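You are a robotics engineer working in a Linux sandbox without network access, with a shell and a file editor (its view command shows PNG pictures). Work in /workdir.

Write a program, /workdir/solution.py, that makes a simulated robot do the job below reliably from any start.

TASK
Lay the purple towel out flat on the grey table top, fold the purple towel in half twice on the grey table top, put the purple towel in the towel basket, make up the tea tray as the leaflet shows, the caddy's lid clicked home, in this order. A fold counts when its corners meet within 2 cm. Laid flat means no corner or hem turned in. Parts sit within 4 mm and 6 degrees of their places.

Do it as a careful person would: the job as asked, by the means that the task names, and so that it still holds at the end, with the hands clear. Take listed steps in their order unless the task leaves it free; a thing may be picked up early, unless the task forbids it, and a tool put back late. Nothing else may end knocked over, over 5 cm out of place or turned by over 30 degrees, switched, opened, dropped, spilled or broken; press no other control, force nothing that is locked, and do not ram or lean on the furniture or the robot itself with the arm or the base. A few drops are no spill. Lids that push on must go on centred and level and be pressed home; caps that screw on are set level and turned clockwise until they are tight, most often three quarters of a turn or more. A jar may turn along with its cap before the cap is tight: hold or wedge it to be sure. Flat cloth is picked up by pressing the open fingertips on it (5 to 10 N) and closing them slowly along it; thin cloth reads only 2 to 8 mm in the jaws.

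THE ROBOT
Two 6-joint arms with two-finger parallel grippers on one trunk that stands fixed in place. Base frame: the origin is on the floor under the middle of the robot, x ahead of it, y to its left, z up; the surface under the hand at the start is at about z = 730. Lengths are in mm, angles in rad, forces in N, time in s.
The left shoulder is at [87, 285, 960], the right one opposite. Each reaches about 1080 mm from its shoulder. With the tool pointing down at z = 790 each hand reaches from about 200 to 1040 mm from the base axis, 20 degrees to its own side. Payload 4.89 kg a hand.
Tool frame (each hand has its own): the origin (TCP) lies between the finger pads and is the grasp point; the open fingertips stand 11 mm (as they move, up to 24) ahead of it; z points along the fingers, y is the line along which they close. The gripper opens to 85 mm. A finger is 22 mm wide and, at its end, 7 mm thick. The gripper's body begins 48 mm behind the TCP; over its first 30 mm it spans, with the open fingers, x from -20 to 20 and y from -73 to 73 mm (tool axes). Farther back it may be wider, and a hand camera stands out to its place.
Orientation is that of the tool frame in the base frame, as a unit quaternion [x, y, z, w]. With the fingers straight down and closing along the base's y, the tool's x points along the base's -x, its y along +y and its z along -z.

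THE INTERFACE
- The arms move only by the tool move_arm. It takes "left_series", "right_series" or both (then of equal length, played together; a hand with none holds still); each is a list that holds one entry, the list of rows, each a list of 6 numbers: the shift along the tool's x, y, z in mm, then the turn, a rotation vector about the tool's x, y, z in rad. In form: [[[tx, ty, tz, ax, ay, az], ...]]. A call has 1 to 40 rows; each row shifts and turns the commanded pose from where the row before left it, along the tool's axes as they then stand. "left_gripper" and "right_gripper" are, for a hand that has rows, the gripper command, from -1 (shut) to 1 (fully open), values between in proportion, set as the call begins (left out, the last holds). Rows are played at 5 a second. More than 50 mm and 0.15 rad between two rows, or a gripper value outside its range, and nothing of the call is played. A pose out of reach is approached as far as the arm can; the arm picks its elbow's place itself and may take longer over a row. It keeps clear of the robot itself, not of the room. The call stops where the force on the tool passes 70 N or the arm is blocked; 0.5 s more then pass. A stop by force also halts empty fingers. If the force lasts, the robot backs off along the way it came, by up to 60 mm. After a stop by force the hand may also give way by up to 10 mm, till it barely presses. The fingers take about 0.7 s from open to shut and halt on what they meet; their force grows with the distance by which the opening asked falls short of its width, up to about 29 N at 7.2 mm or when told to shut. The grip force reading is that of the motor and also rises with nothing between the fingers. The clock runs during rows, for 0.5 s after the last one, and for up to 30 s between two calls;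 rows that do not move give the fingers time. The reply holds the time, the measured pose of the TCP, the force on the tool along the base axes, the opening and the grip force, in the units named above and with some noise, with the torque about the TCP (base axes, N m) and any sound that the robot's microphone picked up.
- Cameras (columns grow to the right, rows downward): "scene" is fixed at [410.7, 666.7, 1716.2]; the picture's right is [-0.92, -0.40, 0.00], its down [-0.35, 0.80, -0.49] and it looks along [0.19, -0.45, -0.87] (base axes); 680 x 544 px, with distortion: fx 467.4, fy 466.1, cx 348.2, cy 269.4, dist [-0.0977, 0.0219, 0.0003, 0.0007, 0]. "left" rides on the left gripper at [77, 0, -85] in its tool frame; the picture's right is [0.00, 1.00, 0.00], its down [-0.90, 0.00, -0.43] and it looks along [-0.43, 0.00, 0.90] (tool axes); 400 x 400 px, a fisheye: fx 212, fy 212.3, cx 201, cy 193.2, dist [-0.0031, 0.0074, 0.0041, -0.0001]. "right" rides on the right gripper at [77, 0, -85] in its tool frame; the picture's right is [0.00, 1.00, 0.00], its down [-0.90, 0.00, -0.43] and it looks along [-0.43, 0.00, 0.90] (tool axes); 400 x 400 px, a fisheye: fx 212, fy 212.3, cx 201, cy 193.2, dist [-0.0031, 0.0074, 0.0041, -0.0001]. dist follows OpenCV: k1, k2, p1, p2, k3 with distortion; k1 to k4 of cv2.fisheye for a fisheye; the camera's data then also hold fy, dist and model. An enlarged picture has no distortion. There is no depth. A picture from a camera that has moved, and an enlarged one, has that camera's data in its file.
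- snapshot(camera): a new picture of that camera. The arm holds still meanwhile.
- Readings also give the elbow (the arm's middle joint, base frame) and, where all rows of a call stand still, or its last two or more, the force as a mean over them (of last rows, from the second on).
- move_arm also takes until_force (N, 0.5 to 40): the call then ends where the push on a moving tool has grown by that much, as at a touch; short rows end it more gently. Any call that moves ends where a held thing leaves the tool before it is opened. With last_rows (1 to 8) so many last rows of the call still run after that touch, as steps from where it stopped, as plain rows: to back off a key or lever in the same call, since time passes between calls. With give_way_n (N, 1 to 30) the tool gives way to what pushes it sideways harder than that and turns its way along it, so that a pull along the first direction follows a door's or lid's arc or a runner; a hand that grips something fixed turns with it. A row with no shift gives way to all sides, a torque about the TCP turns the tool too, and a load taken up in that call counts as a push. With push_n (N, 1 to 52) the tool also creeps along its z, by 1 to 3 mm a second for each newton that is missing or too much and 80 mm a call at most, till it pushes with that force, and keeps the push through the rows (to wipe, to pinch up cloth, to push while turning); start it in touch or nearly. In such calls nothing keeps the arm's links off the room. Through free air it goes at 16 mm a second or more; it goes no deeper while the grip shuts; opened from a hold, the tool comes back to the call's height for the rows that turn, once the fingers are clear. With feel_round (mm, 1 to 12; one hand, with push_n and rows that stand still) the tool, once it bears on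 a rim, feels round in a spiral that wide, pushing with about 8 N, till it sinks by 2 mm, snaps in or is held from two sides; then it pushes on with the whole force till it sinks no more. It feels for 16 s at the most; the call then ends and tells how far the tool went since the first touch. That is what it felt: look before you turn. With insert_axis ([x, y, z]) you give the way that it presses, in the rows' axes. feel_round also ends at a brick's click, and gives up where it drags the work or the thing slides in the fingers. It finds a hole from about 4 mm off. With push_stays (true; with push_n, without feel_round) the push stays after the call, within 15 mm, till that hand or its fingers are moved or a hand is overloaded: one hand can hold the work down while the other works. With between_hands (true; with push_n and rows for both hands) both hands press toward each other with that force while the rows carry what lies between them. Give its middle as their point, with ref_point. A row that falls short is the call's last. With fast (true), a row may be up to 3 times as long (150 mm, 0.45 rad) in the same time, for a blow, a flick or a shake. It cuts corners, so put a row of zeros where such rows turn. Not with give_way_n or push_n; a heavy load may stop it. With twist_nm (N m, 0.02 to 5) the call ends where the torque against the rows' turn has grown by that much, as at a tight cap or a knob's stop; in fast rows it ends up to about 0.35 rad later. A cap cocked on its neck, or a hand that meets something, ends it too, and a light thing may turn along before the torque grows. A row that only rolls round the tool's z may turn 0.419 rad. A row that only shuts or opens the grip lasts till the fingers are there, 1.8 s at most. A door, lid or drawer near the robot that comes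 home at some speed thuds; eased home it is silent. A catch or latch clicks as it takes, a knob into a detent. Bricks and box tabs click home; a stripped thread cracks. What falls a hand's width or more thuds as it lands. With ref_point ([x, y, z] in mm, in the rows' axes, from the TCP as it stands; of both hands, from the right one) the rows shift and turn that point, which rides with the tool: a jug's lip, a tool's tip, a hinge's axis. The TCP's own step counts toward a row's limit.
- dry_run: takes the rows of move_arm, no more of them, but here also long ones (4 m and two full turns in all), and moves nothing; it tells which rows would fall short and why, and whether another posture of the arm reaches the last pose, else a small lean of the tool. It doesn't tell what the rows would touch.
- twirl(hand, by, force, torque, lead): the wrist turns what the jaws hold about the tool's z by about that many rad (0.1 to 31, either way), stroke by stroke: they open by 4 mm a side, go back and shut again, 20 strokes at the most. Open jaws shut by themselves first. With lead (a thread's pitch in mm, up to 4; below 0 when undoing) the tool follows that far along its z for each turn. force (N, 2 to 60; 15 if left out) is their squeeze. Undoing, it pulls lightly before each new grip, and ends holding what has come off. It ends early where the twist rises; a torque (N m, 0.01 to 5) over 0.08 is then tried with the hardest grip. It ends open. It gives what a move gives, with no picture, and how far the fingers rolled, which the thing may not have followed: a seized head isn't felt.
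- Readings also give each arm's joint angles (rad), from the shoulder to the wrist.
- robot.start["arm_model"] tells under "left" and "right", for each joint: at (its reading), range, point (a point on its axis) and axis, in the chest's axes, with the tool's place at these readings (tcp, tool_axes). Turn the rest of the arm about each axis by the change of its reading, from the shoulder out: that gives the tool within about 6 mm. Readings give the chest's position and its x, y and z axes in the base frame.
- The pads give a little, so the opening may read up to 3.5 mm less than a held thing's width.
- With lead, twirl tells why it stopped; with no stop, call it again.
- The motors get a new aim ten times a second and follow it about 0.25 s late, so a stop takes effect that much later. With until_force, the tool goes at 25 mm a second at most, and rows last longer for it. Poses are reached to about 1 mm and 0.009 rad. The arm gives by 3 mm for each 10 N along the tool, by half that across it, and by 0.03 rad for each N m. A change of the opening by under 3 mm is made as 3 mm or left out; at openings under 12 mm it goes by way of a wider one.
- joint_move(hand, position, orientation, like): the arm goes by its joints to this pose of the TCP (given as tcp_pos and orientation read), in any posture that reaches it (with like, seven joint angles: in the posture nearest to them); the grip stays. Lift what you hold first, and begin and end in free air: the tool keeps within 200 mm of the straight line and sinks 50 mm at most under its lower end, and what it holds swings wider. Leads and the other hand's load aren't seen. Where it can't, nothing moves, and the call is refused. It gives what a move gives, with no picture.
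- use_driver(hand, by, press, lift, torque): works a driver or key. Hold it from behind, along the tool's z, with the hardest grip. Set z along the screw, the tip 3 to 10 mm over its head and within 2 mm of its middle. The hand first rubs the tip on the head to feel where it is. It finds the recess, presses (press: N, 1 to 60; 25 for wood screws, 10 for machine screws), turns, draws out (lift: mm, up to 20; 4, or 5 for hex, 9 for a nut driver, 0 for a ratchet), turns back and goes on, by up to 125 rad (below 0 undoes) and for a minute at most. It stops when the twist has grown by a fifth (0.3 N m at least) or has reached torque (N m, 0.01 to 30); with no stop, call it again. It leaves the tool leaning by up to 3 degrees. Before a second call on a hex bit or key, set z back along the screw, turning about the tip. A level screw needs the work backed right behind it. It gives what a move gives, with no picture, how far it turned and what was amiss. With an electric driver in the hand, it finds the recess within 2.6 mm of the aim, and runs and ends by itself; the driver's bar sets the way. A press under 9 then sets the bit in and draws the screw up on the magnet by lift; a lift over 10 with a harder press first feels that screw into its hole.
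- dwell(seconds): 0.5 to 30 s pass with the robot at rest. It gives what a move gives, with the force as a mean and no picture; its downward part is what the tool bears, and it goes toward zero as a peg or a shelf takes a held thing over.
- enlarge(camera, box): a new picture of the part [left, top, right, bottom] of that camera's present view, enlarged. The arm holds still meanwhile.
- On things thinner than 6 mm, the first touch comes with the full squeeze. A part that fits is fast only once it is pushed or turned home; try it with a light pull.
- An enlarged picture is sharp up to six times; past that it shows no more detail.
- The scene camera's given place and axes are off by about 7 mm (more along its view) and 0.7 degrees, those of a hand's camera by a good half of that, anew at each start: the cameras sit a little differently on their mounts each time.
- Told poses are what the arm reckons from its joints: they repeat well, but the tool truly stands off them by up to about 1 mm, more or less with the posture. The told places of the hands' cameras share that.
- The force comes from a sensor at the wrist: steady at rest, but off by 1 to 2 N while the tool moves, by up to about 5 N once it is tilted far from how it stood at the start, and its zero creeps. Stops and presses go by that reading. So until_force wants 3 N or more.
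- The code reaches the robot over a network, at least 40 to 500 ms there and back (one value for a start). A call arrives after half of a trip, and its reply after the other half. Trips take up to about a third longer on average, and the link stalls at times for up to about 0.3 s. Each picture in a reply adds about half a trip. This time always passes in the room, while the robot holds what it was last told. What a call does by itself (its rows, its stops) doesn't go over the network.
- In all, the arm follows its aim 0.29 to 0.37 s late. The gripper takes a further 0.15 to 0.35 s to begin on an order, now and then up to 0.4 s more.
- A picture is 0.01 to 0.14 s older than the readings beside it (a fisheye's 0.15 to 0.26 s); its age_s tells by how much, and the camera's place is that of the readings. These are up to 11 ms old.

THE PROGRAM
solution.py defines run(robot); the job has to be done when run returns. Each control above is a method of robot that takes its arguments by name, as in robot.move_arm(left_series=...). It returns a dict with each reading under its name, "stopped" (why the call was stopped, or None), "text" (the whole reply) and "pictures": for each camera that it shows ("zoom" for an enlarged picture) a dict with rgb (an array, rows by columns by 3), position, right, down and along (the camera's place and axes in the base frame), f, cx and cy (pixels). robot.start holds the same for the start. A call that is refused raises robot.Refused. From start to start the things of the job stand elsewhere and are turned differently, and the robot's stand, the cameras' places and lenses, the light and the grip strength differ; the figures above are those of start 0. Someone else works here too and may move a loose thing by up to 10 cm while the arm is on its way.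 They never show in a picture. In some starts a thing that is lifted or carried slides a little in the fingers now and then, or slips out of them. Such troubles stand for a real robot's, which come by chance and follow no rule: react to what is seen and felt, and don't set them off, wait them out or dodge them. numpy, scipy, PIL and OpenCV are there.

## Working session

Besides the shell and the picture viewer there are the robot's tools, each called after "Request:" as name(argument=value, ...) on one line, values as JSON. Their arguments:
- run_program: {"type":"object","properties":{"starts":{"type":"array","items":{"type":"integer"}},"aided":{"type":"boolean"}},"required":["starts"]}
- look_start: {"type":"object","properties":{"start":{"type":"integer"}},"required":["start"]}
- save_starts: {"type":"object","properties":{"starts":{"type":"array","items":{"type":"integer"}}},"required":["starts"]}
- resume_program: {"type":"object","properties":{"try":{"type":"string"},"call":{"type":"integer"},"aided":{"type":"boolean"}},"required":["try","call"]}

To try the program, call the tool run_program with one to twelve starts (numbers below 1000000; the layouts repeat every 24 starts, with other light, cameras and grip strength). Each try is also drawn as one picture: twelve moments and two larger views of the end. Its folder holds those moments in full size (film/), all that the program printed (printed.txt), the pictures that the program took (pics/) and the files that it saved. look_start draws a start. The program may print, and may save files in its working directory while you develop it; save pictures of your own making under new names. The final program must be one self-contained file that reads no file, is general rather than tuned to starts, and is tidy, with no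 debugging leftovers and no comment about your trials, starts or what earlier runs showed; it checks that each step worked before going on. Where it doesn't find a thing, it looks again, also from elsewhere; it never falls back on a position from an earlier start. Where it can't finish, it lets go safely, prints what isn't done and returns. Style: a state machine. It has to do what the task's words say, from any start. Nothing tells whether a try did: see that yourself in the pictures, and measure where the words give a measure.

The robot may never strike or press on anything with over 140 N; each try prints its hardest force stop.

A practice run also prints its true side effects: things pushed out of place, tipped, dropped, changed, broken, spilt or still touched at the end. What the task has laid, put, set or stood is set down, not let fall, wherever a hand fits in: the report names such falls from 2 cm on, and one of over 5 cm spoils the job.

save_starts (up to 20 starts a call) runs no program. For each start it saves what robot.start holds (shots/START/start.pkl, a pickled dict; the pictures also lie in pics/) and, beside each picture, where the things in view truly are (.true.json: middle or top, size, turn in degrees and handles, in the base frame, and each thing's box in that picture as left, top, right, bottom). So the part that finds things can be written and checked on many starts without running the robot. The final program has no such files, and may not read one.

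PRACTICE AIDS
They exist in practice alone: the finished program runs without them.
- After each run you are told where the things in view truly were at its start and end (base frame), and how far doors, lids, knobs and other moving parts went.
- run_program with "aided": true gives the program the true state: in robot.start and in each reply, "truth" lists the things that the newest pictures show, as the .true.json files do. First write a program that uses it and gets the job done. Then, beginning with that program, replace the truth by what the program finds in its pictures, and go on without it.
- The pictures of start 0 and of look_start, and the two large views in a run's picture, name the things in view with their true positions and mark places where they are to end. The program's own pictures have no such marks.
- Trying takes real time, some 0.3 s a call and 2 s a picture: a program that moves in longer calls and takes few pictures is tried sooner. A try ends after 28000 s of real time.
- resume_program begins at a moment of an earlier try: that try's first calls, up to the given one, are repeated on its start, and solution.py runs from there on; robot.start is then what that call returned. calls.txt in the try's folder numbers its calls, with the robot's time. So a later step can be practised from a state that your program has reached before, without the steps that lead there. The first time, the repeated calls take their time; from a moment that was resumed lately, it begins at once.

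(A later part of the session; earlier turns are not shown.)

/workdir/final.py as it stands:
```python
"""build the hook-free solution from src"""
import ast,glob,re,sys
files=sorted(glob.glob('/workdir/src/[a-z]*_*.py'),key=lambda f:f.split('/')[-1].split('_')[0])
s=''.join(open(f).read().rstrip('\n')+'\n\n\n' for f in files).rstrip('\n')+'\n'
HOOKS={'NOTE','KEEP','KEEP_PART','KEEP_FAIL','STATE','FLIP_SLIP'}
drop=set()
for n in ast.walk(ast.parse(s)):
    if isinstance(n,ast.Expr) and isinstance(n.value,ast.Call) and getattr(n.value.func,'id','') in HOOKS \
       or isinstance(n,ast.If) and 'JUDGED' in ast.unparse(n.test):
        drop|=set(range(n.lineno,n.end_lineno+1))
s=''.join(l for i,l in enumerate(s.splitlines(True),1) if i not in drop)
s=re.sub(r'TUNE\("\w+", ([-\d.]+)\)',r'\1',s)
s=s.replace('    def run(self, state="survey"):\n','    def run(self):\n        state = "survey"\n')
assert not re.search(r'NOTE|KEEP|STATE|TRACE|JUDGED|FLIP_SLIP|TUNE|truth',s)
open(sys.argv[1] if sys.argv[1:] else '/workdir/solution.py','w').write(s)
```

```bash
cd /workdir && python3 final.py && cat solution.py | sed -n 1,700p
```

```text
"""Fold the purple towel into its basket, then make up the tea tray.

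Lengths are in mm and angles in degrees, in the robot's base frame. A tool pose
is [x, y, z, yaw, lean, roll]: with all angles zero the fingers point straight
down and close along y. Lean tips them toward the yawed x, roll toward the yawed y.
"""
from collections import Counter
from dataclasses import dataclass, replace
from itertools import permutations, product

import cv2
import numpy as np
from scipy.optimize import least_squares
from scipy.spatial.transform import Rotation

SIDES = ("left", "right")
OTHER = {"left": "right", "right": "left"}
SIGN = {"left": 1, "right": -1}
UP = np.array([0.0, 0.0, 1.0])
TOOL_DOWN = np.diag([-1.0, 1.0, -1.0])
CAMERA_ON_TOOL = np.array([77.0, 0.0, -85.0])
FULL_OPEN = 85.0
TABLE_Z = 730.0
TABLE_LENGTH = 1360.0
TABLE_MARGIN = 10.0


class Trouble(Exception):
    """A step did not work and has to be tried afresh."""


class Slip(Trouble):
    """The hand felt something leave its fingers."""


class Replan(Trouble):
    """A step has to be planned anew, but what is known of the table still holds."""


# ---------------------------------------------------------------- geometry

def unit(vector):
    vector = np.asarray(vector, float)
    return vector / max(np.linalg.norm(vector), 1e-9)


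def distance(a, b):
    return float(np.linalg.norm(np.asarray(a, float)[:2] - np.asarray(b, float)[:2]))


def heading(angle):
    angle = np.radians(angle)
    return np.stack([np.cos(angle), np.sin(angle)], -1)


def bearing(vector):
    return float(np.degrees(np.arctan2(vector[1], vector[0])))


def wrap(angle, period=360.0):
    return (angle + period / 2) % period - period / 2


def turned(points, angle):
    """Points (x, y or x, y, z) turned about the vertical."""
    points = np.array(points, float)
    cos, sin = heading(angle)
    points[..., :2] = points[..., :2] @ np.array([[cos, sin], [-sin, cos]])
    return points


def at_height(points, z):
    points = np.asarray(points, float)[..., :2]
    return np.concatenate([points, np.broadcast_to(z, points.shape[:-1])[..., None]], -1)


def segment_gap(points, a, b):
    """Distance of points from the line segment a-b, in plan."""
    offsets = np.asarray(points, float)[..., :2] - a[:2]
    along = b[:2] - a[:2]
    share = np.clip(offsets @ along / max(along @ along, 1e-9), 0, 1)
    return np.linalg.norm(offsets - share[..., None] * along, axis=-1)


def box_gap(points, centre, yaw, half):
    """Distance of points from a rectangle, in plan; negative inside."""
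    excess = np.abs(turned(np.asarray(points, float)[..., :2] - centre[:2], -yaw)) - half
    return np.linalg.norm(np.maximum(excess, 0), axis=-1) + np.minimum(excess.max(-1), 0)


def rotation(vector):
    return cv2.Rodrigues(np.array(vector, float))[0]


def tool_axes(pose):
    yaw, lean, roll = np.radians(pose[3:])
    return rotation([0, 0, yaw]) @ rotation([roll, -lean, 0]) @ TOOL_DOWN


def pose_from(position, axes):
    fingers = axes[:, 2]
    tilt = unit(fingers[:2]) * np.arccos(np.clip(-fingers[2], -1, 1))
    upright = rotation([-tilt[1], tilt[0], 0]) @ axes @ TOOL_DOWN
    yaw = bearing(upright[:2, 0])
    return np.array([*position, yaw, *np.degrees(turned(tilt, -yaw))])


def shifted(pose, shift):
    return np.concatenate([pose[:3] + shift, pose[3:]])


def with_height(pose, z):
    return shifted(pose, UP * (z - pose[2]))


def backed_off(pose, length):
    return shifted(pose, -length * tool_axes(pose)[:, 2])


def carried(pose, start, end):
    """A pose moved along with a thing that goes from one place (x, y, z, yaw) to another."""
    turn = end[3] - start[3]
    return np.array([*(end[:3] + turned(pose[:3] - start[:3], turn)), pose[3] + turn, *pose[4:]])


def local_point(place, offset):
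    """A point given in a thing's own frame, in the base frame."""
    return place[:3] + turned(offset, place[3])


def tips_ahead(width):
    """How far the fingertips stand ahead of the TCP at an opening."""
    return float(np.interp(width, [0, 20, 40, 60, 85], [24, 23.5, 21.5, 18, 11]))


def tip_pose(tip, width, yaw, lean=0.0, roll=0.0):
    """The tool pose that puts the middle of the fingertips at a point."""
    return backed_off(np.array([*tip, yaw, lean, roll], float), tips_ahead(width))


def gripper_points(width):
    """Points on the gripper's hull, in tool axes."""
    half, tip = width / 2, tips_ahead(width)
    rows = [(11, half + 1, tip), (11, half + 7, tip), (8, half + 14, tip - 6),
            (11, half + 7, tip - 20), (8, half + 14, tip - 22), (13, half + 14, tip - 40),
            (15, half + 33, tip - 45), (15, (half + 105) / 2, tip - 68), (15, 71, tip - 88),
            (20, 20, -48), (38, 20, -100), (20, 38, -100), (45, 20, -170), (20, 45, -170)]
    points = [(sx * x, sy * y, z) for x, y, z in rows for sx in (-1, 0, 1) for sy in (-1, 1)]
    camera = [(63, -93), (85, -82), (100, -110), (-31, -83), (-57, -83)]
    return np.array(points + [(x, y, z) for x, z in camera for y in (-19, 0, 19)], float)


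# ------------------------------------------------------------------ pictures

# Colours as a range of hue and a least saturation, both taken against the table's grey.
COLOURS = {"purple": (-100, -35, 0.15), "red": (-30, 15, 0.14), "clay": (5, 32, 0.18),
           "copper": (32, 60, 0.22), "warm": (10, 110, 0.16), "yellow": (55, 110, 0.16),
           "green": (120, 205, 0.11)}
# Greys as a greatest saturation; steel takes on some colour from what it mirrors.
GREYS = {"plain": 0.17, "steel": 0.3}
# Changes across an edge, as weights of red, green and blue.
BRIGHTER = (1 / 3, 1 / 3, 1 / 3)
LESS_RED = (-1, 0.5, 0.5)


def commonest_grey(tones):
    """The tone of the bare table, which has to make up most of the tones."""
    tones = tones[tones[:, 1] > np.median(tones[:, 1]) - 0.3]
    tints = -np.diff(tones, axis=1)
    tint = np.median(tints, 0)
    for window in (0.12, 0.06, 0.04):
        apart = np.linalg.norm(tints - tint, axis=1)
        near = apart <= max(window, apart.min())
        tint = np.median(tints[near], 0)
    return np.median(tones[near, 1]) + np.array([tint[0], 0, -tint[1]])


class View:
    """A picture with its camera, corrected for how the camera sits on its mount."""

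    def __init__(self, picture, mount=np.zeros(6), grey=None):
        self.picture = picture
        self.rgb = np.asarray(picture["rgb"])
        axes = np.array([picture["right"], picture["down"], picture["along"]], float).T
        self.position = picture["position"] + axes @ mount[:3]
        self.axes = axes @ rotation(np.radians(mount[3:]))
        self.focal = np.array([picture["f"], picture.get("fy", picture["f"])], float)
        self.middle = np.array([picture["cx"], picture["cy"]], float)
        self.fisheye = picture["dist"] if picture.get("model") == "fisheye" else None
        self.tones = np.log(cv2.GaussianBlur(self.rgb.astype(np.float32), (0, 0), 0.8) + 12)
        self.grey = commonest_grey(self.tones.reshape(-1, 3)) if grey is None else grey
        self.masks = {}

    def mask(self, colour):
        """Where the picture has one of COLOURS or GREYS, is "dark", or has "no ..." of these."""
        if colour not in self.masks:
            red, green, blue = np.moveaxis(self.tones - self.grey, -1, 0)
            saturation = np.hypot(red - green, green - blue)
            if colour.startswith("no "):
                found = self.mask(colour[3:]) == 0
            elif colour == "dark":
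                found = green < -0.55
            elif colour in GREYS:
                found = saturation < GREYS[colour]
            else:
                first, last, least = COLOURS[colour]
                hue = np.degrees(np.arctan2(green - blue, red - green))
                found = ((hue - first) % 360 < last - first) & (saturation > least)
            self.masks[colour] = found.astype(np.float32)
        return self.masks[colour]

    def project(self, points):
        local = (np.asarray(points, float) - self.position) @ self.axes
        if self.fisheye is None:
            return local[..., :2] / np.maximum(local[..., 2:], 1e-3) * self.focal + self.middle
        off_axis = np.linalg.norm(local[..., :2], axis=-1, keepdims=True) + 1e-9
        angle = np.arctan2(off_axis, local[..., 2:])
        bent = angle * np.polyval([*self.fisheye[::-1], 1], angle ** 2)
        return local[..., :2] / off_axis * bent * self.focal + self.middle

    def sample(self, image, points):
        """An image's values where points appear in it; zero outside of it."""
        pixels = self.project(points).astype(np.float32).reshape(-1, points.shape[-2], 2)
        image = np.asarray(image, np.float32)
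        values = [cv2.remap(image, pixels[first:first + 30000], None, cv2.INTER_LINEAR)
                  for first in range(0, len(pixels), 30000)]
        return np.concatenate(values).reshape(points.shape[:-1] + image.shape[2:])

    def shows(self, points, margin=2):
        pixels = self.project(points)
        return np.all((pixels > margin) & (pixels < self.rgb.shape[0] - 1 - margin), -1)

    def share(self, colour, points):
        """The share of points that have a colour; zero unless half of them are in view."""
        seen = self.shows(points).sum(-1)
        having = self.sample(self.mask(colour), points).sum(-1)
        return np.where(2 * seen >= points.shape[-2], having / np.maximum(seen, 1), 0)

    def edge_strength(self, points, normals, blur, change=None):
        """How clearly the picture changes along the normals (in any way, or in the given one), up to 1."""
        ahead, behind = points + normals * blur, points - normals * blur
        step = self.sample(self.tones, ahead) - self.sample(self.tones, behind)
        step = np.linalg.norm(step, axis=-1) if change is None else step @ change
        return step / (np.abs(step) + 0.2) * self.shows(ahead) * self.shows(behind)

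    def fit(self, shape, place, span, turn_span=0.0, depth_span=None):
        """Move a shape's outline onto the picture's edges, coarse to fine. A place is (x, y, z, yaw).

        Gives the place at its first height, how clear the edges are, and how much
        farther along the line of sight the outline's size says that it is.
        """
        outline, depth_span = shape.outline, depth_span or shape.depth_span
        lift = UP * outline[0, :, 2].mean()
        middle, yaw, depth = place[:3] + lift, place[3], 0.0
        sight = np.linalg.norm(middle - self.position)
        pixel = sight / self.focal[0]
        size = np.linalg.norm(outline[0, :, :2], axis=-1).max()
        step = min(span / 4, 1.2 + size / 100)
        while True:
            turn_step, depth_step = np.degrees(step / size), step * sight / size / 2
            middles = level_grid(middle, span, step, middle[2]).reshape(-1, 3)
            trials = []
            for turn, deeper in product(yaw + ticks(turn_span, turn_step),
                                        depth + ticks(depth_span, depth_step)):
                points, normals = turned(outline, turn)
                origins = middles + (middles - self.position) * deeper / sight - lift
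                scores = self.edge_strength(points + origins[:, None], normals,
                                            max(step * 0.7, pixel), shape.change).mean(-1)
                trials.append((scores.max(), tuple(middles[scores.argmax()]), turn, deeper))
            score, middle, yaw, depth = max(trials)
            if step < 0.2:
                break
            span, turn_span, depth_span = step, min(turn_step, turn_span), min(depth_step, depth_span)
            step /= 2.5
        points, normals = turned(outline, yaw)
        points = points + middle + (middle - self.position) * depth / sight - lift
        clutter = self.edge_strength(points, turned(normals, 90), pixel, shape.change).mean()
        return np.array([*(middle - lift), yaw]), score - clutter, depth

    def find(self, shape, centre, radius, count=1):
        """The best places of a shape round a point (x, y, z of its foot), with their scores."""
        spots = level_grid(centre, radius, shape.spacing, centre[2]).reshape(-1, 3)
        spots = spots[self.shows(spots + UP * shape.outline[0, :, 2].mean())]
        found = []
        for yaw in np.arange(0, shape.period or 1, shape.turn_step or 1):
            left, merit = spots, np.ones(len(spots))
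            for colour, points, least in shape.patches:
                if len(left):
                    share = self.share(colour, turned(points, yaw) + left[:, None])
                    left, merit = left[share >= least], (merit * np.minimum(share / least, 1.25))[share >= least]
            if len(left):
                points, normals = turned(shape.outline, yaw)
                merit *= self.edge_strength(points + left[:, None], normals,
                                            shape.spacing * 0.6, shape.change).mean(-1)
                found += [(value, *spot, yaw) for value, spot in zip(merit, left)]
        found = np.array(sorted(found, reverse=True)).reshape(-1, 5)[:, 1:]
        results = []
        while len(found) and len(results) < count + 2:
            place, score, _ = self.fit(shape, found[0], shape.spacing * 1.2, shape.turn_step)
            results.append((place, score))
            found = found[(np.linalg.norm(found[:, :2] - found[0, :2], axis=1) > shape.spacing * 2.5)
                          | (np.abs(wrap(found[:, 3] - found[0, 3])) > 45)]
        best = []
        for place, score in sorted(results, key=lambda result: -result[1]):
            if score > shape.least_score and all(distance(place, other) > 40 for other, _ in best):
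                best.append((place, score))
        return best[:count]


def ticks(span, step):
    count = np.ceil(span / step - 1e-6)
    return np.linspace(-span, span, int(2 * count + 1))


def level_grid(centre, span, step, z):
    axis = ticks(span, step)
    return at_height(np.stack(np.meshgrid(axis, axis), -1) + centre[:2], z)


def circle(radius, z, centre=(0, 0), count=48):
    """An outline: points and the normals at them."""
    normals = at_height(heading(np.arange(count) * 360 / count), 0.0)
    return np.array([normals * radius + [*centre, z], normals])


def rectangle(half, z, centre=(0, 0), spacing=8.0, corner=3.0):
    sides = []
    for quarter in range(4):
        depth, length = half[quarter % 2], half[1 - quarter % 2] - corner
        along = np.linspace(-length, length, int(2 * length / spacing) + 2)
        sides.append(turned([[(depth, y, z) for y in along], [(1, 0, 0)] * len(along)], 90 * quarter))
    outline = joined(*sides)
    outline[0, :, :2] += centre
    return outline


def dark_ring(inner, outer, z, centre):
    inside = circle(inner, z, centre, 24)
    return joined(np.array([inside[0], -inside[1]]), circle(outer, z, centre, 24))


def joined(*outlines):
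    return np.concatenate(outlines, 1)


def ring(inner, outer, z, count=24):
    """Points spread evenly over a level ring or disc."""
    order = np.arange(count)
< truncated lines 349-387 >
...5)]),
    "strainer": Shape(joined(circle(23.6, 38), circle(31.2, 38)),
                      [("dark", ring(12, 22, 38), 0.15), ("steel", ring(0, 30, 38), 0.85),
                       ("no dark", ring(25.5, 29.5, 38), 0.6), ("no green", ring(0, 22, 38), 0.7)]),
    "teapot lid": Shape(circle(29, 8),
                        [("clay", ring(0, 25, 10), 0.8), ("no clay", ring(34, 40, 8), 0.7)]),
    "caddy": Shape(joined(circle(22.2, 64.5), circle(24.8, 64.5, count=24)),
                   [("dark", ring(0, 18, 64), 0.8), ("no warm", ring(0, 18, 64), 0.6),
                    ("warm", circle(27.5, 50, count=24)[0], 0.12)]),
    "inner lid": Shape(joined(circle(25, 8), circle(6.3, 17.5, count=24)),
                       [("yellow", ring(0, 4, 16, 8), 0.6), ("steel", ring(12, 22, 8), 0.7)]),
    "outer lid": Shape(circle(28.7, 31),
                       [("warm", ring(0, 25, 31), 0.6), ("copper", ring(0, 26, 31), 0.2),
                        ("no clay", ring(0, 25, 31), 0.6), ("no warm", ring(40, 46, 20), 0.5)]),
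    "cup": Shape(joined(circle(24.8, 56), circle(27.5, 56, count=24)),
                 [("green", ring(17, 26, 56), 0.6), ("no warm", circle(27.5, 50, count=24)[0], 0.92)]),
    "sweet": Shape(rectangle((40, 10), 17, spacing=4),
                   [("yellow", line((-36, 0, 17), (-28, 0, 17), 3), 0.6),
                    ("yellow", line((28, 0, 17), (36, 0, 17), 3), 0.6),
                    ("no yellow", line((-16, 0, 17), (16, 0, 17)), 0.7),
                    ("no yellow", rectangle((54, 25), 10, spacing=20)[0], 0.7)],
                   period=180, turn_step=8),
    "tray": Shape(joined(rectangle(TRAY_HALF, 20, spacing=12),
                         dark_ring(29.2, 33.6, 10, TEAPOT_SEAT), dark_ring(29.8, 34.2, 10, CADDY_SEAT),
                         *[dark_ring(19.2, 23.5, 10, seat) for seat in CUP_SEATS]),
                  [("red", rectangle(TRAY_HALF - 8, 14, spacing=120, corner=25)[0], 0.55),
                   ("red", rectangle(TRAY_HALF - 6, 16, spacing=30)[0], 0.55),
                   ("no red", rectangle(TRAY_HALF + 12, 16, spacing=30)[0], 0.85)],
                  change=BRIGHTER, least_score=0.2, spacing=8, period=360, turn_step=4, depth_span=0),
    "tray rim": Shape(rectangle(TRAY_HALF, 20, spacing=5),
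                      [("red", rectangle(TRAY_HALF - 6, 16, spacing=30)[0], 0.55)], change=LESS_RED, depth_span=0),
    "basket": Shape(BASKET_RIM,
                    [("warm", rectangle(BASKET_HALF - 12, 20, spacing=120, corner=15)[0], 0.85),
                     ("yellow", ring(0, 90, 4), 0.5),
                     ("no warm", rectangle(BASKET_HALF + 14, 20, spacing=30)[0], 0.7)],
                    least_score=0.15, spacing=8, period=90, turn_step=4.5),
    "full basket": Shape(BASKET_RIM,
                         [("purple", ring(0, 60, 20, 8), 0.3),
                          ("warm", rectangle(BASKET_HALF - 6, 24, spacing=30)[0], 0.4),
                          ("no warm", rectangle(BASKET_HALF + 14, 20, spacing=30)[0], 0.7)],
                         least_score=0.12, spacing=8, period=90, turn_step=4.5),
    "large ring": Shape(dark_ring(29.5, 33.9, 3, (0, 0)), [], change=BRIGHTER),
    "small ring": Shape(dark_ring(19.2, 23.5, 3, (0, 0)), [], change=BRIGHTER),
    "tray corner": Shape(RIM_FROM_SWEET[:, np.linalg.norm(RIM_FROM_SWEET[0], axis=1) < 80], [],
                         change=LESS_RED, depth_span=0),
}


@dataclass
class Build:
    """A part's bulk as upright discs (x, y, radius, height), and how the fingers hold it."""

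    discs: list
    tip_z: float
    width: float

    def fills(self, opening):
        return abs(opening - self.width) < min(5.0, 0.6 * self.width)


BUILDS = {
    "teapot": Build([(0, 0, 45, 52), (0, 0, 32, 60), (-54, 0, 11, 62),
                     (0, -54, 11, 54), (0, -66, 12, 60), (0, -77, 13, 66)], 46, 5.7),
    "strainer": Build([(0, 0, 32, 38)], 34, 62),
    "teapot lid": Build([(0, 0, 29, 14), (0, 0, 9, 29)], 19, 15.6),
    "caddy": Build([(0, 0, 29, 64)], 30, 58),
    "inner lid": Build([(0, 0, 25, 8), (0, 0, 7, 18)], 9, 12.9),
    "outer lid": Build([(0, 0, 29, 31)], 15, 56.7),
    "cup": Build([(0, 0, 28, 56)], 36, 55),
    "sweet": Build([(x, 0, 12.5, 17) for x in (-30, -15, 0, 15, 30)], 9, 20),
    "lying cup": Build([(0, 0, 36, 54)], 26, 54),
    "lying caddy": Build([(0, 0, 42, 58)], 29, 58),
}
# Parts that can fall over, as their colour and rings (x, radius) along the level axis from foot to mouth.
# Their builds give the height of that axis.
LYING = {"lying cup": ("green", ((-28, 18), (-12, 24.5), (28, 27.5))),
         "lying caddy": ("warm", ((-32, 29), (10, 29), (32, 24.8)))}


@dataclass(frozen=True)
class Step:
    """A step of the leaflet: what goes where on the tray, how high, and into what.

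    A part that touches higher above its place than the slack is not in; the rim is that much above it.
    The play in its socket is used to bring it nearer to its place on the tray.
    """

    kind: str
    seat: tuple
    z: float
    socket: str
    socket_z: float = TRAY_FLOOR
    slack: float = 2.8
    rim: float = 6.5
    play: float = 0.0


LEAFLET = [
    Step("teapot", TEAPOT_SEAT, TRAY_FLOOR, "large ring"),
    Step("strainer", TEAPOT_SEAT, 32, "teapot", slack=7, rim=32, play=0.6),
    Step("teapot lid", TEAPOT_SEAT, 63, "strainer", 32, play=1.5),
    Step("caddy", CADDY_SEAT, TRAY_FLOOR, "large ring"),
    Step("inner lid", CADDY_SEAT, 66, "caddy"),
    Step("outer lid", CADDY_SEAT, 58, "inner lid", 66, slack=7, rim=16.5),
    Step("cup", CUP_SEATS[0], TRAY_FLOOR, "small ring"),
    Step("cup", CUP_SEATS[1], TRAY_FLOOR, "small ring"),
    Step("sweet", SWEET_SEAT, TRAY_FLOOR, "tray corner", play=3.0),
]


def upright(kind):
    return kind.replace("lying ", "")


def teapot_yaw(view, place):
    """The turn at which the handle's two sides lie on edges with clay between them, or None."""
    yaws = np.arange(0, 360, 0.5)
    sides = np.array([turned(HANDLE_SIDES, yaw) for yaw in yaws]) + place[:3]
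    normals = at_height(heading(yaws), 0.0)[:, None, None]
    edges = np.sqrt(view.edge_strength(sides, normals, 1.2).mean(-1).prod(-1))
    scores = edges * view.share("clay", sides.mean(1))
    return yaws[scores.argmax()] if scores.max() > 0.35 else None


def sweet_yaw(view, place):
    """The turn at which the label's first and densest character lies toward -x."""
    patch = at_height(np.stack(np.meshgrid(np.linspace(-20, -12, 17), ticks(7, 0.5)), -1), 17)
    inks = []
    for yaw in (place[3], place[3] + 180):
        light = view.sample(view.tones.mean(-1), turned(patch, yaw) + place[:3])
        ink = light.max(0) - light
        inks.append(ink.mean() / np.sqrt(ink.max() + 1e-6))
    return place[3] + 180 * int(np.argmax(inks))


def patch_outlines(mask, points):
    """The outlines of the patches in a mask that was sampled at a grid of points."""
    mask = cv2.morphologyEx(mask.astype(np.uint8), cv2.MORPH_CLOSE, np.ones((5, 5), np.uint8))
    contours, _ = cv2.findContours(mask, cv2.RETR_EXTERNAL, cv2.CHAIN_APPROX_NONE)
    return [points[contour[:, 0, 1], contour[:, 0, 0], :2] for contour in contours]


def lying_places(view, kind, centre, radius):
    """Where patches of colour have the silhouette of a part on its side: a list of (place, score)."""
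    (colour, rings), z = LYING[kind], BUILDS[kind].tip_z
    surface = np.array([(x, r * cos, z + r * sin) for x, r in rings for cos, sin in heading(np.arange(0, 360, 15))])
    directions = heading(np.arange(0, 360, 10)).T

    def misfit(unknowns, extent):
        rays = local_point(np.insert(unknowns, 2, centre[2]), surface) - view.position
        drawn = view.position + rays * (centre[2] + z - view.position[2]) / rays[:, 2:]
        excess = (drawn[:, :2] @ directions).max(0) - extent
        return excess - np.clip(excess.mean(), -1.5, 1.5)

    found, points = [], level_grid(centre, radius + 50, 1.2, centre[2] + z)
    for patch in patch_outlines(view.sample(view.mask(colour), points) > 0.5, points):
        if 1500 < area(patch) < 6000 and distance(patch.mean(0), centre) < radius:
            fits = [least_squares(misfit, [*patch.mean(0), yaw], args=[(patch @ directions).max(0)])
                    for yaw in range(0, 360, 45)]
            best = min(fits, key=lambda fit: fit.cost)
            found.append((np.insert(best.x, 2, centre[2]), 1 - best.fun.std() / 2.5))
    return sorted((each for each in found if each[1] > 0.25), key=lambda each: -each[1])


def spot(view, kind, centre, radius, count=1):
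    """Where things of a kind are round a point: a list of (place, score)."""
    if kind in LYING:
        return lying_places(view, kind, centre, radius)[:count]
    found = []
    for place, score in view.find(SHAPES[kind], centre, radius, count):
        yaw = {"teapot": teapot_yaw, "sweet": sweet_yaw}.get(kind, lambda *_: place[3])(view, place)
        if yaw is not None:
            found.append((np.array([*place[:3], wrap(yaw)]), score))
    return found


def confirm(view, kind, place, span=8.0, turn_span=0.0):
    """The exact place of a thing that is expected close to a place, or None."""
    if kind in LYING:
        return next((found for found, _ in lying_places(view, kind, place, span + 10)), None)
    shape = SHAPES[kind]
    place, score = view.fit(shape, place, span, turn_span)[:2]
    for colour, points, least in shape.patches[:1]:
        if view.share(colour, local_point(place, points)) < 0.7 * least:
            return None
    return place if score > shape.least_score else None


def towel_outline(view, centre, z, tray):
    """The outline of the largest purple patch and whether all of it is in view."""
    points = level_grid(centre, 330, 1.5, z)
    purple = (view.sample(view.mask("purple"), points) > 0.5) & (box_gap(points, tray, tray[3], TRAY_HALF) > 0)
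    outline = max(patch_outlines(purple, points), key=area, default=None)
    if outline is None or area(outline) < 60 ** 2:
        return None, False
    return outline, bool(view.shows(at_height(outline, z), 4).all())


def area(outline):
    return cv2.contourArea(outline.astype(np.float32))


def depth_inside(outline, points):
    """How far points lie inside an outline; negative outside."""
    contour = outline.astype(np.float32)
    return np.array([cv2.pointPolygonTest(contour, (float(x), float(y)), True) for x, y in points])


# --------------------------------------------------------------------- world

@dataclass(eq=False)
class Part:
    kind: str
    place: np.ndarray
    step: Step = None

    def discs(self):
        discs = np.array(BUILDS[self.kind].discs, float)
        discs[:, :2] = turned(discs[:, :2], self.place[3]) + self.place[:2]
        discs[:, 3] += self.place[2]
        return discs


def wall_discs(place, half, height):
    points = local_point(place, rectangle(half - 1.5, height, spacing=6, corner=0)[0])
    return np.insert(points, 2, 3.5, axis=1)


class World:
    """Where everything was last seen."""

    def __init__(self):
        self.front = self.left = self.right = None
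        self.leaflet = self.tray = self.basket = self.towel = None
        self.parts = []
        self.misses = []

    def missed_yaws(self, kind, place):
        """The yaws at which the fingers have failed to take such a part from this place."""
        return [yaw for missed, where, yaw in self.misses if missed == kind and distance(where, place) < 20]

    def loose_parts(self):
        return [part for part in self.parts if part.step is None]

    def seated(self, step):
        return next((part for part in self.parts if part.step is step), None)

    def top_parts(self):
        """The seated parts that nothing covers."""
        return list({step.seat: self.seated(step) for step in LEAFLET if self.seated(step)}.values())

    def set_tray(self, place):
        """Note the tray's place; what is seated on it goes along."""
        self.tray = place
        for part in self.parts:
            if part.step is not None:
                part.place = self.seat(part.step)

    def seat(self, step):
        return np.array([*local_point(self.tray, (*step.seat, step.z)), self.tray[3]])

    def towel_discs(self):
        low, high = self.towel.min(0), self.towel.max(0)
        grid = np.mgrid[low[0]:high[0]:20, low[1]:high[1]:20].reshape(2, -1).T
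        return np.array([(*point, 14, TABLE_Z + min(30 + depth, 58))
                         for point, depth in zip(grid, depth_inside(self.towel, grid)) if depth > 4]).reshape(-1, 4)

    def discs(self, without=None, towel_give=0):
        """Everything on the table as upright discs (x, y, radius, top), but for a part or the "towel"."""
        discs = [wall_discs(self.tray, TRAY_HALF, 20), wall_discs(self.basket, BASKET_HALF, 28)]
        discs += [part.discs() for part in self.parts if part is not without]
        if self.towel is not None and without != "towel":
            discs.append(self.towel_discs() - [0, 0, towel_give, towel_give / 2])
        return np.concatenate(discs)

    def clearance(self, discs, pose, width):
        """The gripper's least gap to the discs, the table and the leaflet; height counts triple."""
        points = pose[:3] + gripper_points(width) @ tool_axes(pose).T
        discs = discs[np.linalg.norm(discs[:, :2] - pose[:2], axis=1) < 260]
        beside = np.linalg.norm(points[:, None, :2] - discs[:, :2], axis=-1) - discs[:, 2]
        gap = np.maximum(beside, 3 * (points[:, None, 2] - discs[:, 3])).min(initial=99)
        return min(gap, 3 * (points[:, 2].min() - TABLE_Z), self.leaflet_gap(points).min(),
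                   points[:, 1].min() - self.right + 30)

    def leaflet_gap(self, points):
        """How far points are before or beside the leaflet, which leans back."""
        x, y, z = turned(points - self.leaflet[:3], -self.leaflet[3]).T
        return np.maximum(0.45 * z - x - 4, np.abs(y) - LEAFLET_WIDTH / 2 - 12)

    def room(self, discs, spots):
        """How much bare table there is round each spot."""
        gaps = (np.linalg.norm(spots[:, None, :2] - discs[:, :2], axis=-1) - discs[:, 2]).min(1)
        return np.min([gaps, box_gap(spots, self.tray, self.tray[3], TRAY_HALF),
                       box_gap(spots, self.basket, self.basket[3], BASKET_HALF), self.border_gap(spots)], 0)

    def border_gap(self, points):
        """How far points are from the leaflet's foot and, generously, from the table's edges."""
        x, y = points[:, 0], points[:, 1]
        edges = np.min([x - self.front, self.left - y, y - self.right], 0)
        return np.minimum(edges + 18, self.leaflet_gap(at_height(points, TABLE_Z)))


# -------------------------------------------------------------------- robot

class Arm:
    """What one arm can reach without changing its posture."""

    ROLL_LIMIT = 166.0

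    def __init__(self, side, start):
        model = start["arm_model"][side]
        point, axis = np.array(model["point"]), np.array(model["axis"])
        across = axis[1]
```

```bash
cd /workdir && for s in d_plan:118 d_plan:191 e_parts:160 e_parts:168 f_towel:171 f_towel:195 f_towel:216 f_towel:285 f_towel:321 f_towel:394 g_job:196 g_job:199; do f=${s%%:*}; n=${s##*:}; echo "--- $s"; sed -n "$((n-1)),$((n+1))p" src/$f.py; done; awk 'length>120{print FNR": "length}' solution.py
```

```text
--- d_plan:118
                if cost is not None:
                    found.append((cost + grasp.cost + 15 * narrower + 40 * repeats, side, replace(grasp, opening=width)))
                    break
--- d_plan:191
        others = [other for other in self.world.loose_parts() if 0 < distance(other.place, part.place) < 150]
        return first(self.to_spot(other, gap) for other in sorted(others, key=lambda other: distance(other.place, part.place)))

--- e_parts:160
            rig.grip([side], 0, wait=6, push_n=5)
            NOTE("pecked", turned(rig.pose(side)[:3] - pose[:3], -pose[3]), turned(rig.force(side) - unloaded, -pose[3]))
            return rig.pose(side)[2] - pose[2] < step.slack
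--- e_parts:168
            over = with_height(pose, pose[2] + step.rim + 1.5)
            rig.go(side, with_height(rig.pose(side), over[2]), shifted(over, at_height(heading(angle) * 2.2, 0.0)), speed=30)
            if sinks():
--- f_towel:171
    def pinch_hems(self, hems, width, inset, thickness, push=8):
        """Pinch all layers at (point, outward, yaw): the outer finger slides on the table, the inner one stays on top."""
        rig = self.rig
--- f_towel:195
        rig, yaw = self.rig, bearing(away) - 90 * SIGN[side]
        poses = [(opening, tip_pose(at_height(point + away * (34 - max(opening, 8) / 2), TABLE_Z + height), opening, yaw))
                 for opening in (42, 28, 16, 0)]
--- f_towel:216
            for height in (6, 4) if overshoot > 10 else (8.5, 6.5) if overshoot > 0 else (8.5,):
                if side not in self.holders and self.can_pinch(side, point + away * 14, bearing(away) - 90 * SIGN[side]):
                    self.pinch_upper_hem(side, point, away, height)
--- f_towel:285
            outward = turned(across, 90) * np.sign((a - outline.mean(0)) @ turned(across, 90))
            hems = {side: (min(outline, key=lambda point: distance(point, corner - across * SIGN[side] * 20 + outward * 5)),
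                           outward, bearing(across) - 90 - 90 * SIGN[side]) for side, corner in zip(SIDES, (a, b))}
--- f_towel:321
        best = self.loose_corner if self.folds == 2 else (0, self.middle()[1])
        singles = [(merit + 0.4 * tip.is_corner() - distance(tip.point, best) / 1500 - abs(pose[3]) / 2000, {side: pose})
                   for side in SIDES for tip, pose, merit in self.options(tips, side, inset)]
--- f_towel:394
    def lay_out(self, apart):
        """Lay the hanging towel on the folding place. Two hands draw it over the table's front edge, which smooths it."""
        front, y = self.world.front, self.zone[1]
--- g_job:196
                        box_gap(basket, zone, 0, half).min() - 42)
            if spare > -12 and all(self.rig.arms[side].reaches(np.array([x + half[0], y + sign * half[1], 760, 0, 0, 0]))
                                  for side, sign in zip(SIDES, (1, -1))):
--- g_job:199
                crowd = sum(box_gap(part.place, zone, 0, half) < 78 for part in world.loose_parts())
                choices.append((100 * (shift != 0) + abs(shift) + 12 * crowd - 3 * min(spare, 12) - 10 * min(spare, 0), y, shift))
        if not choices:
1238: 121
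1311: 127
1475: 125
1752: 122
1776: 122
1796: 121
1864: 124
1900: 121
1970: 122
2301: 121
2304: 130
```

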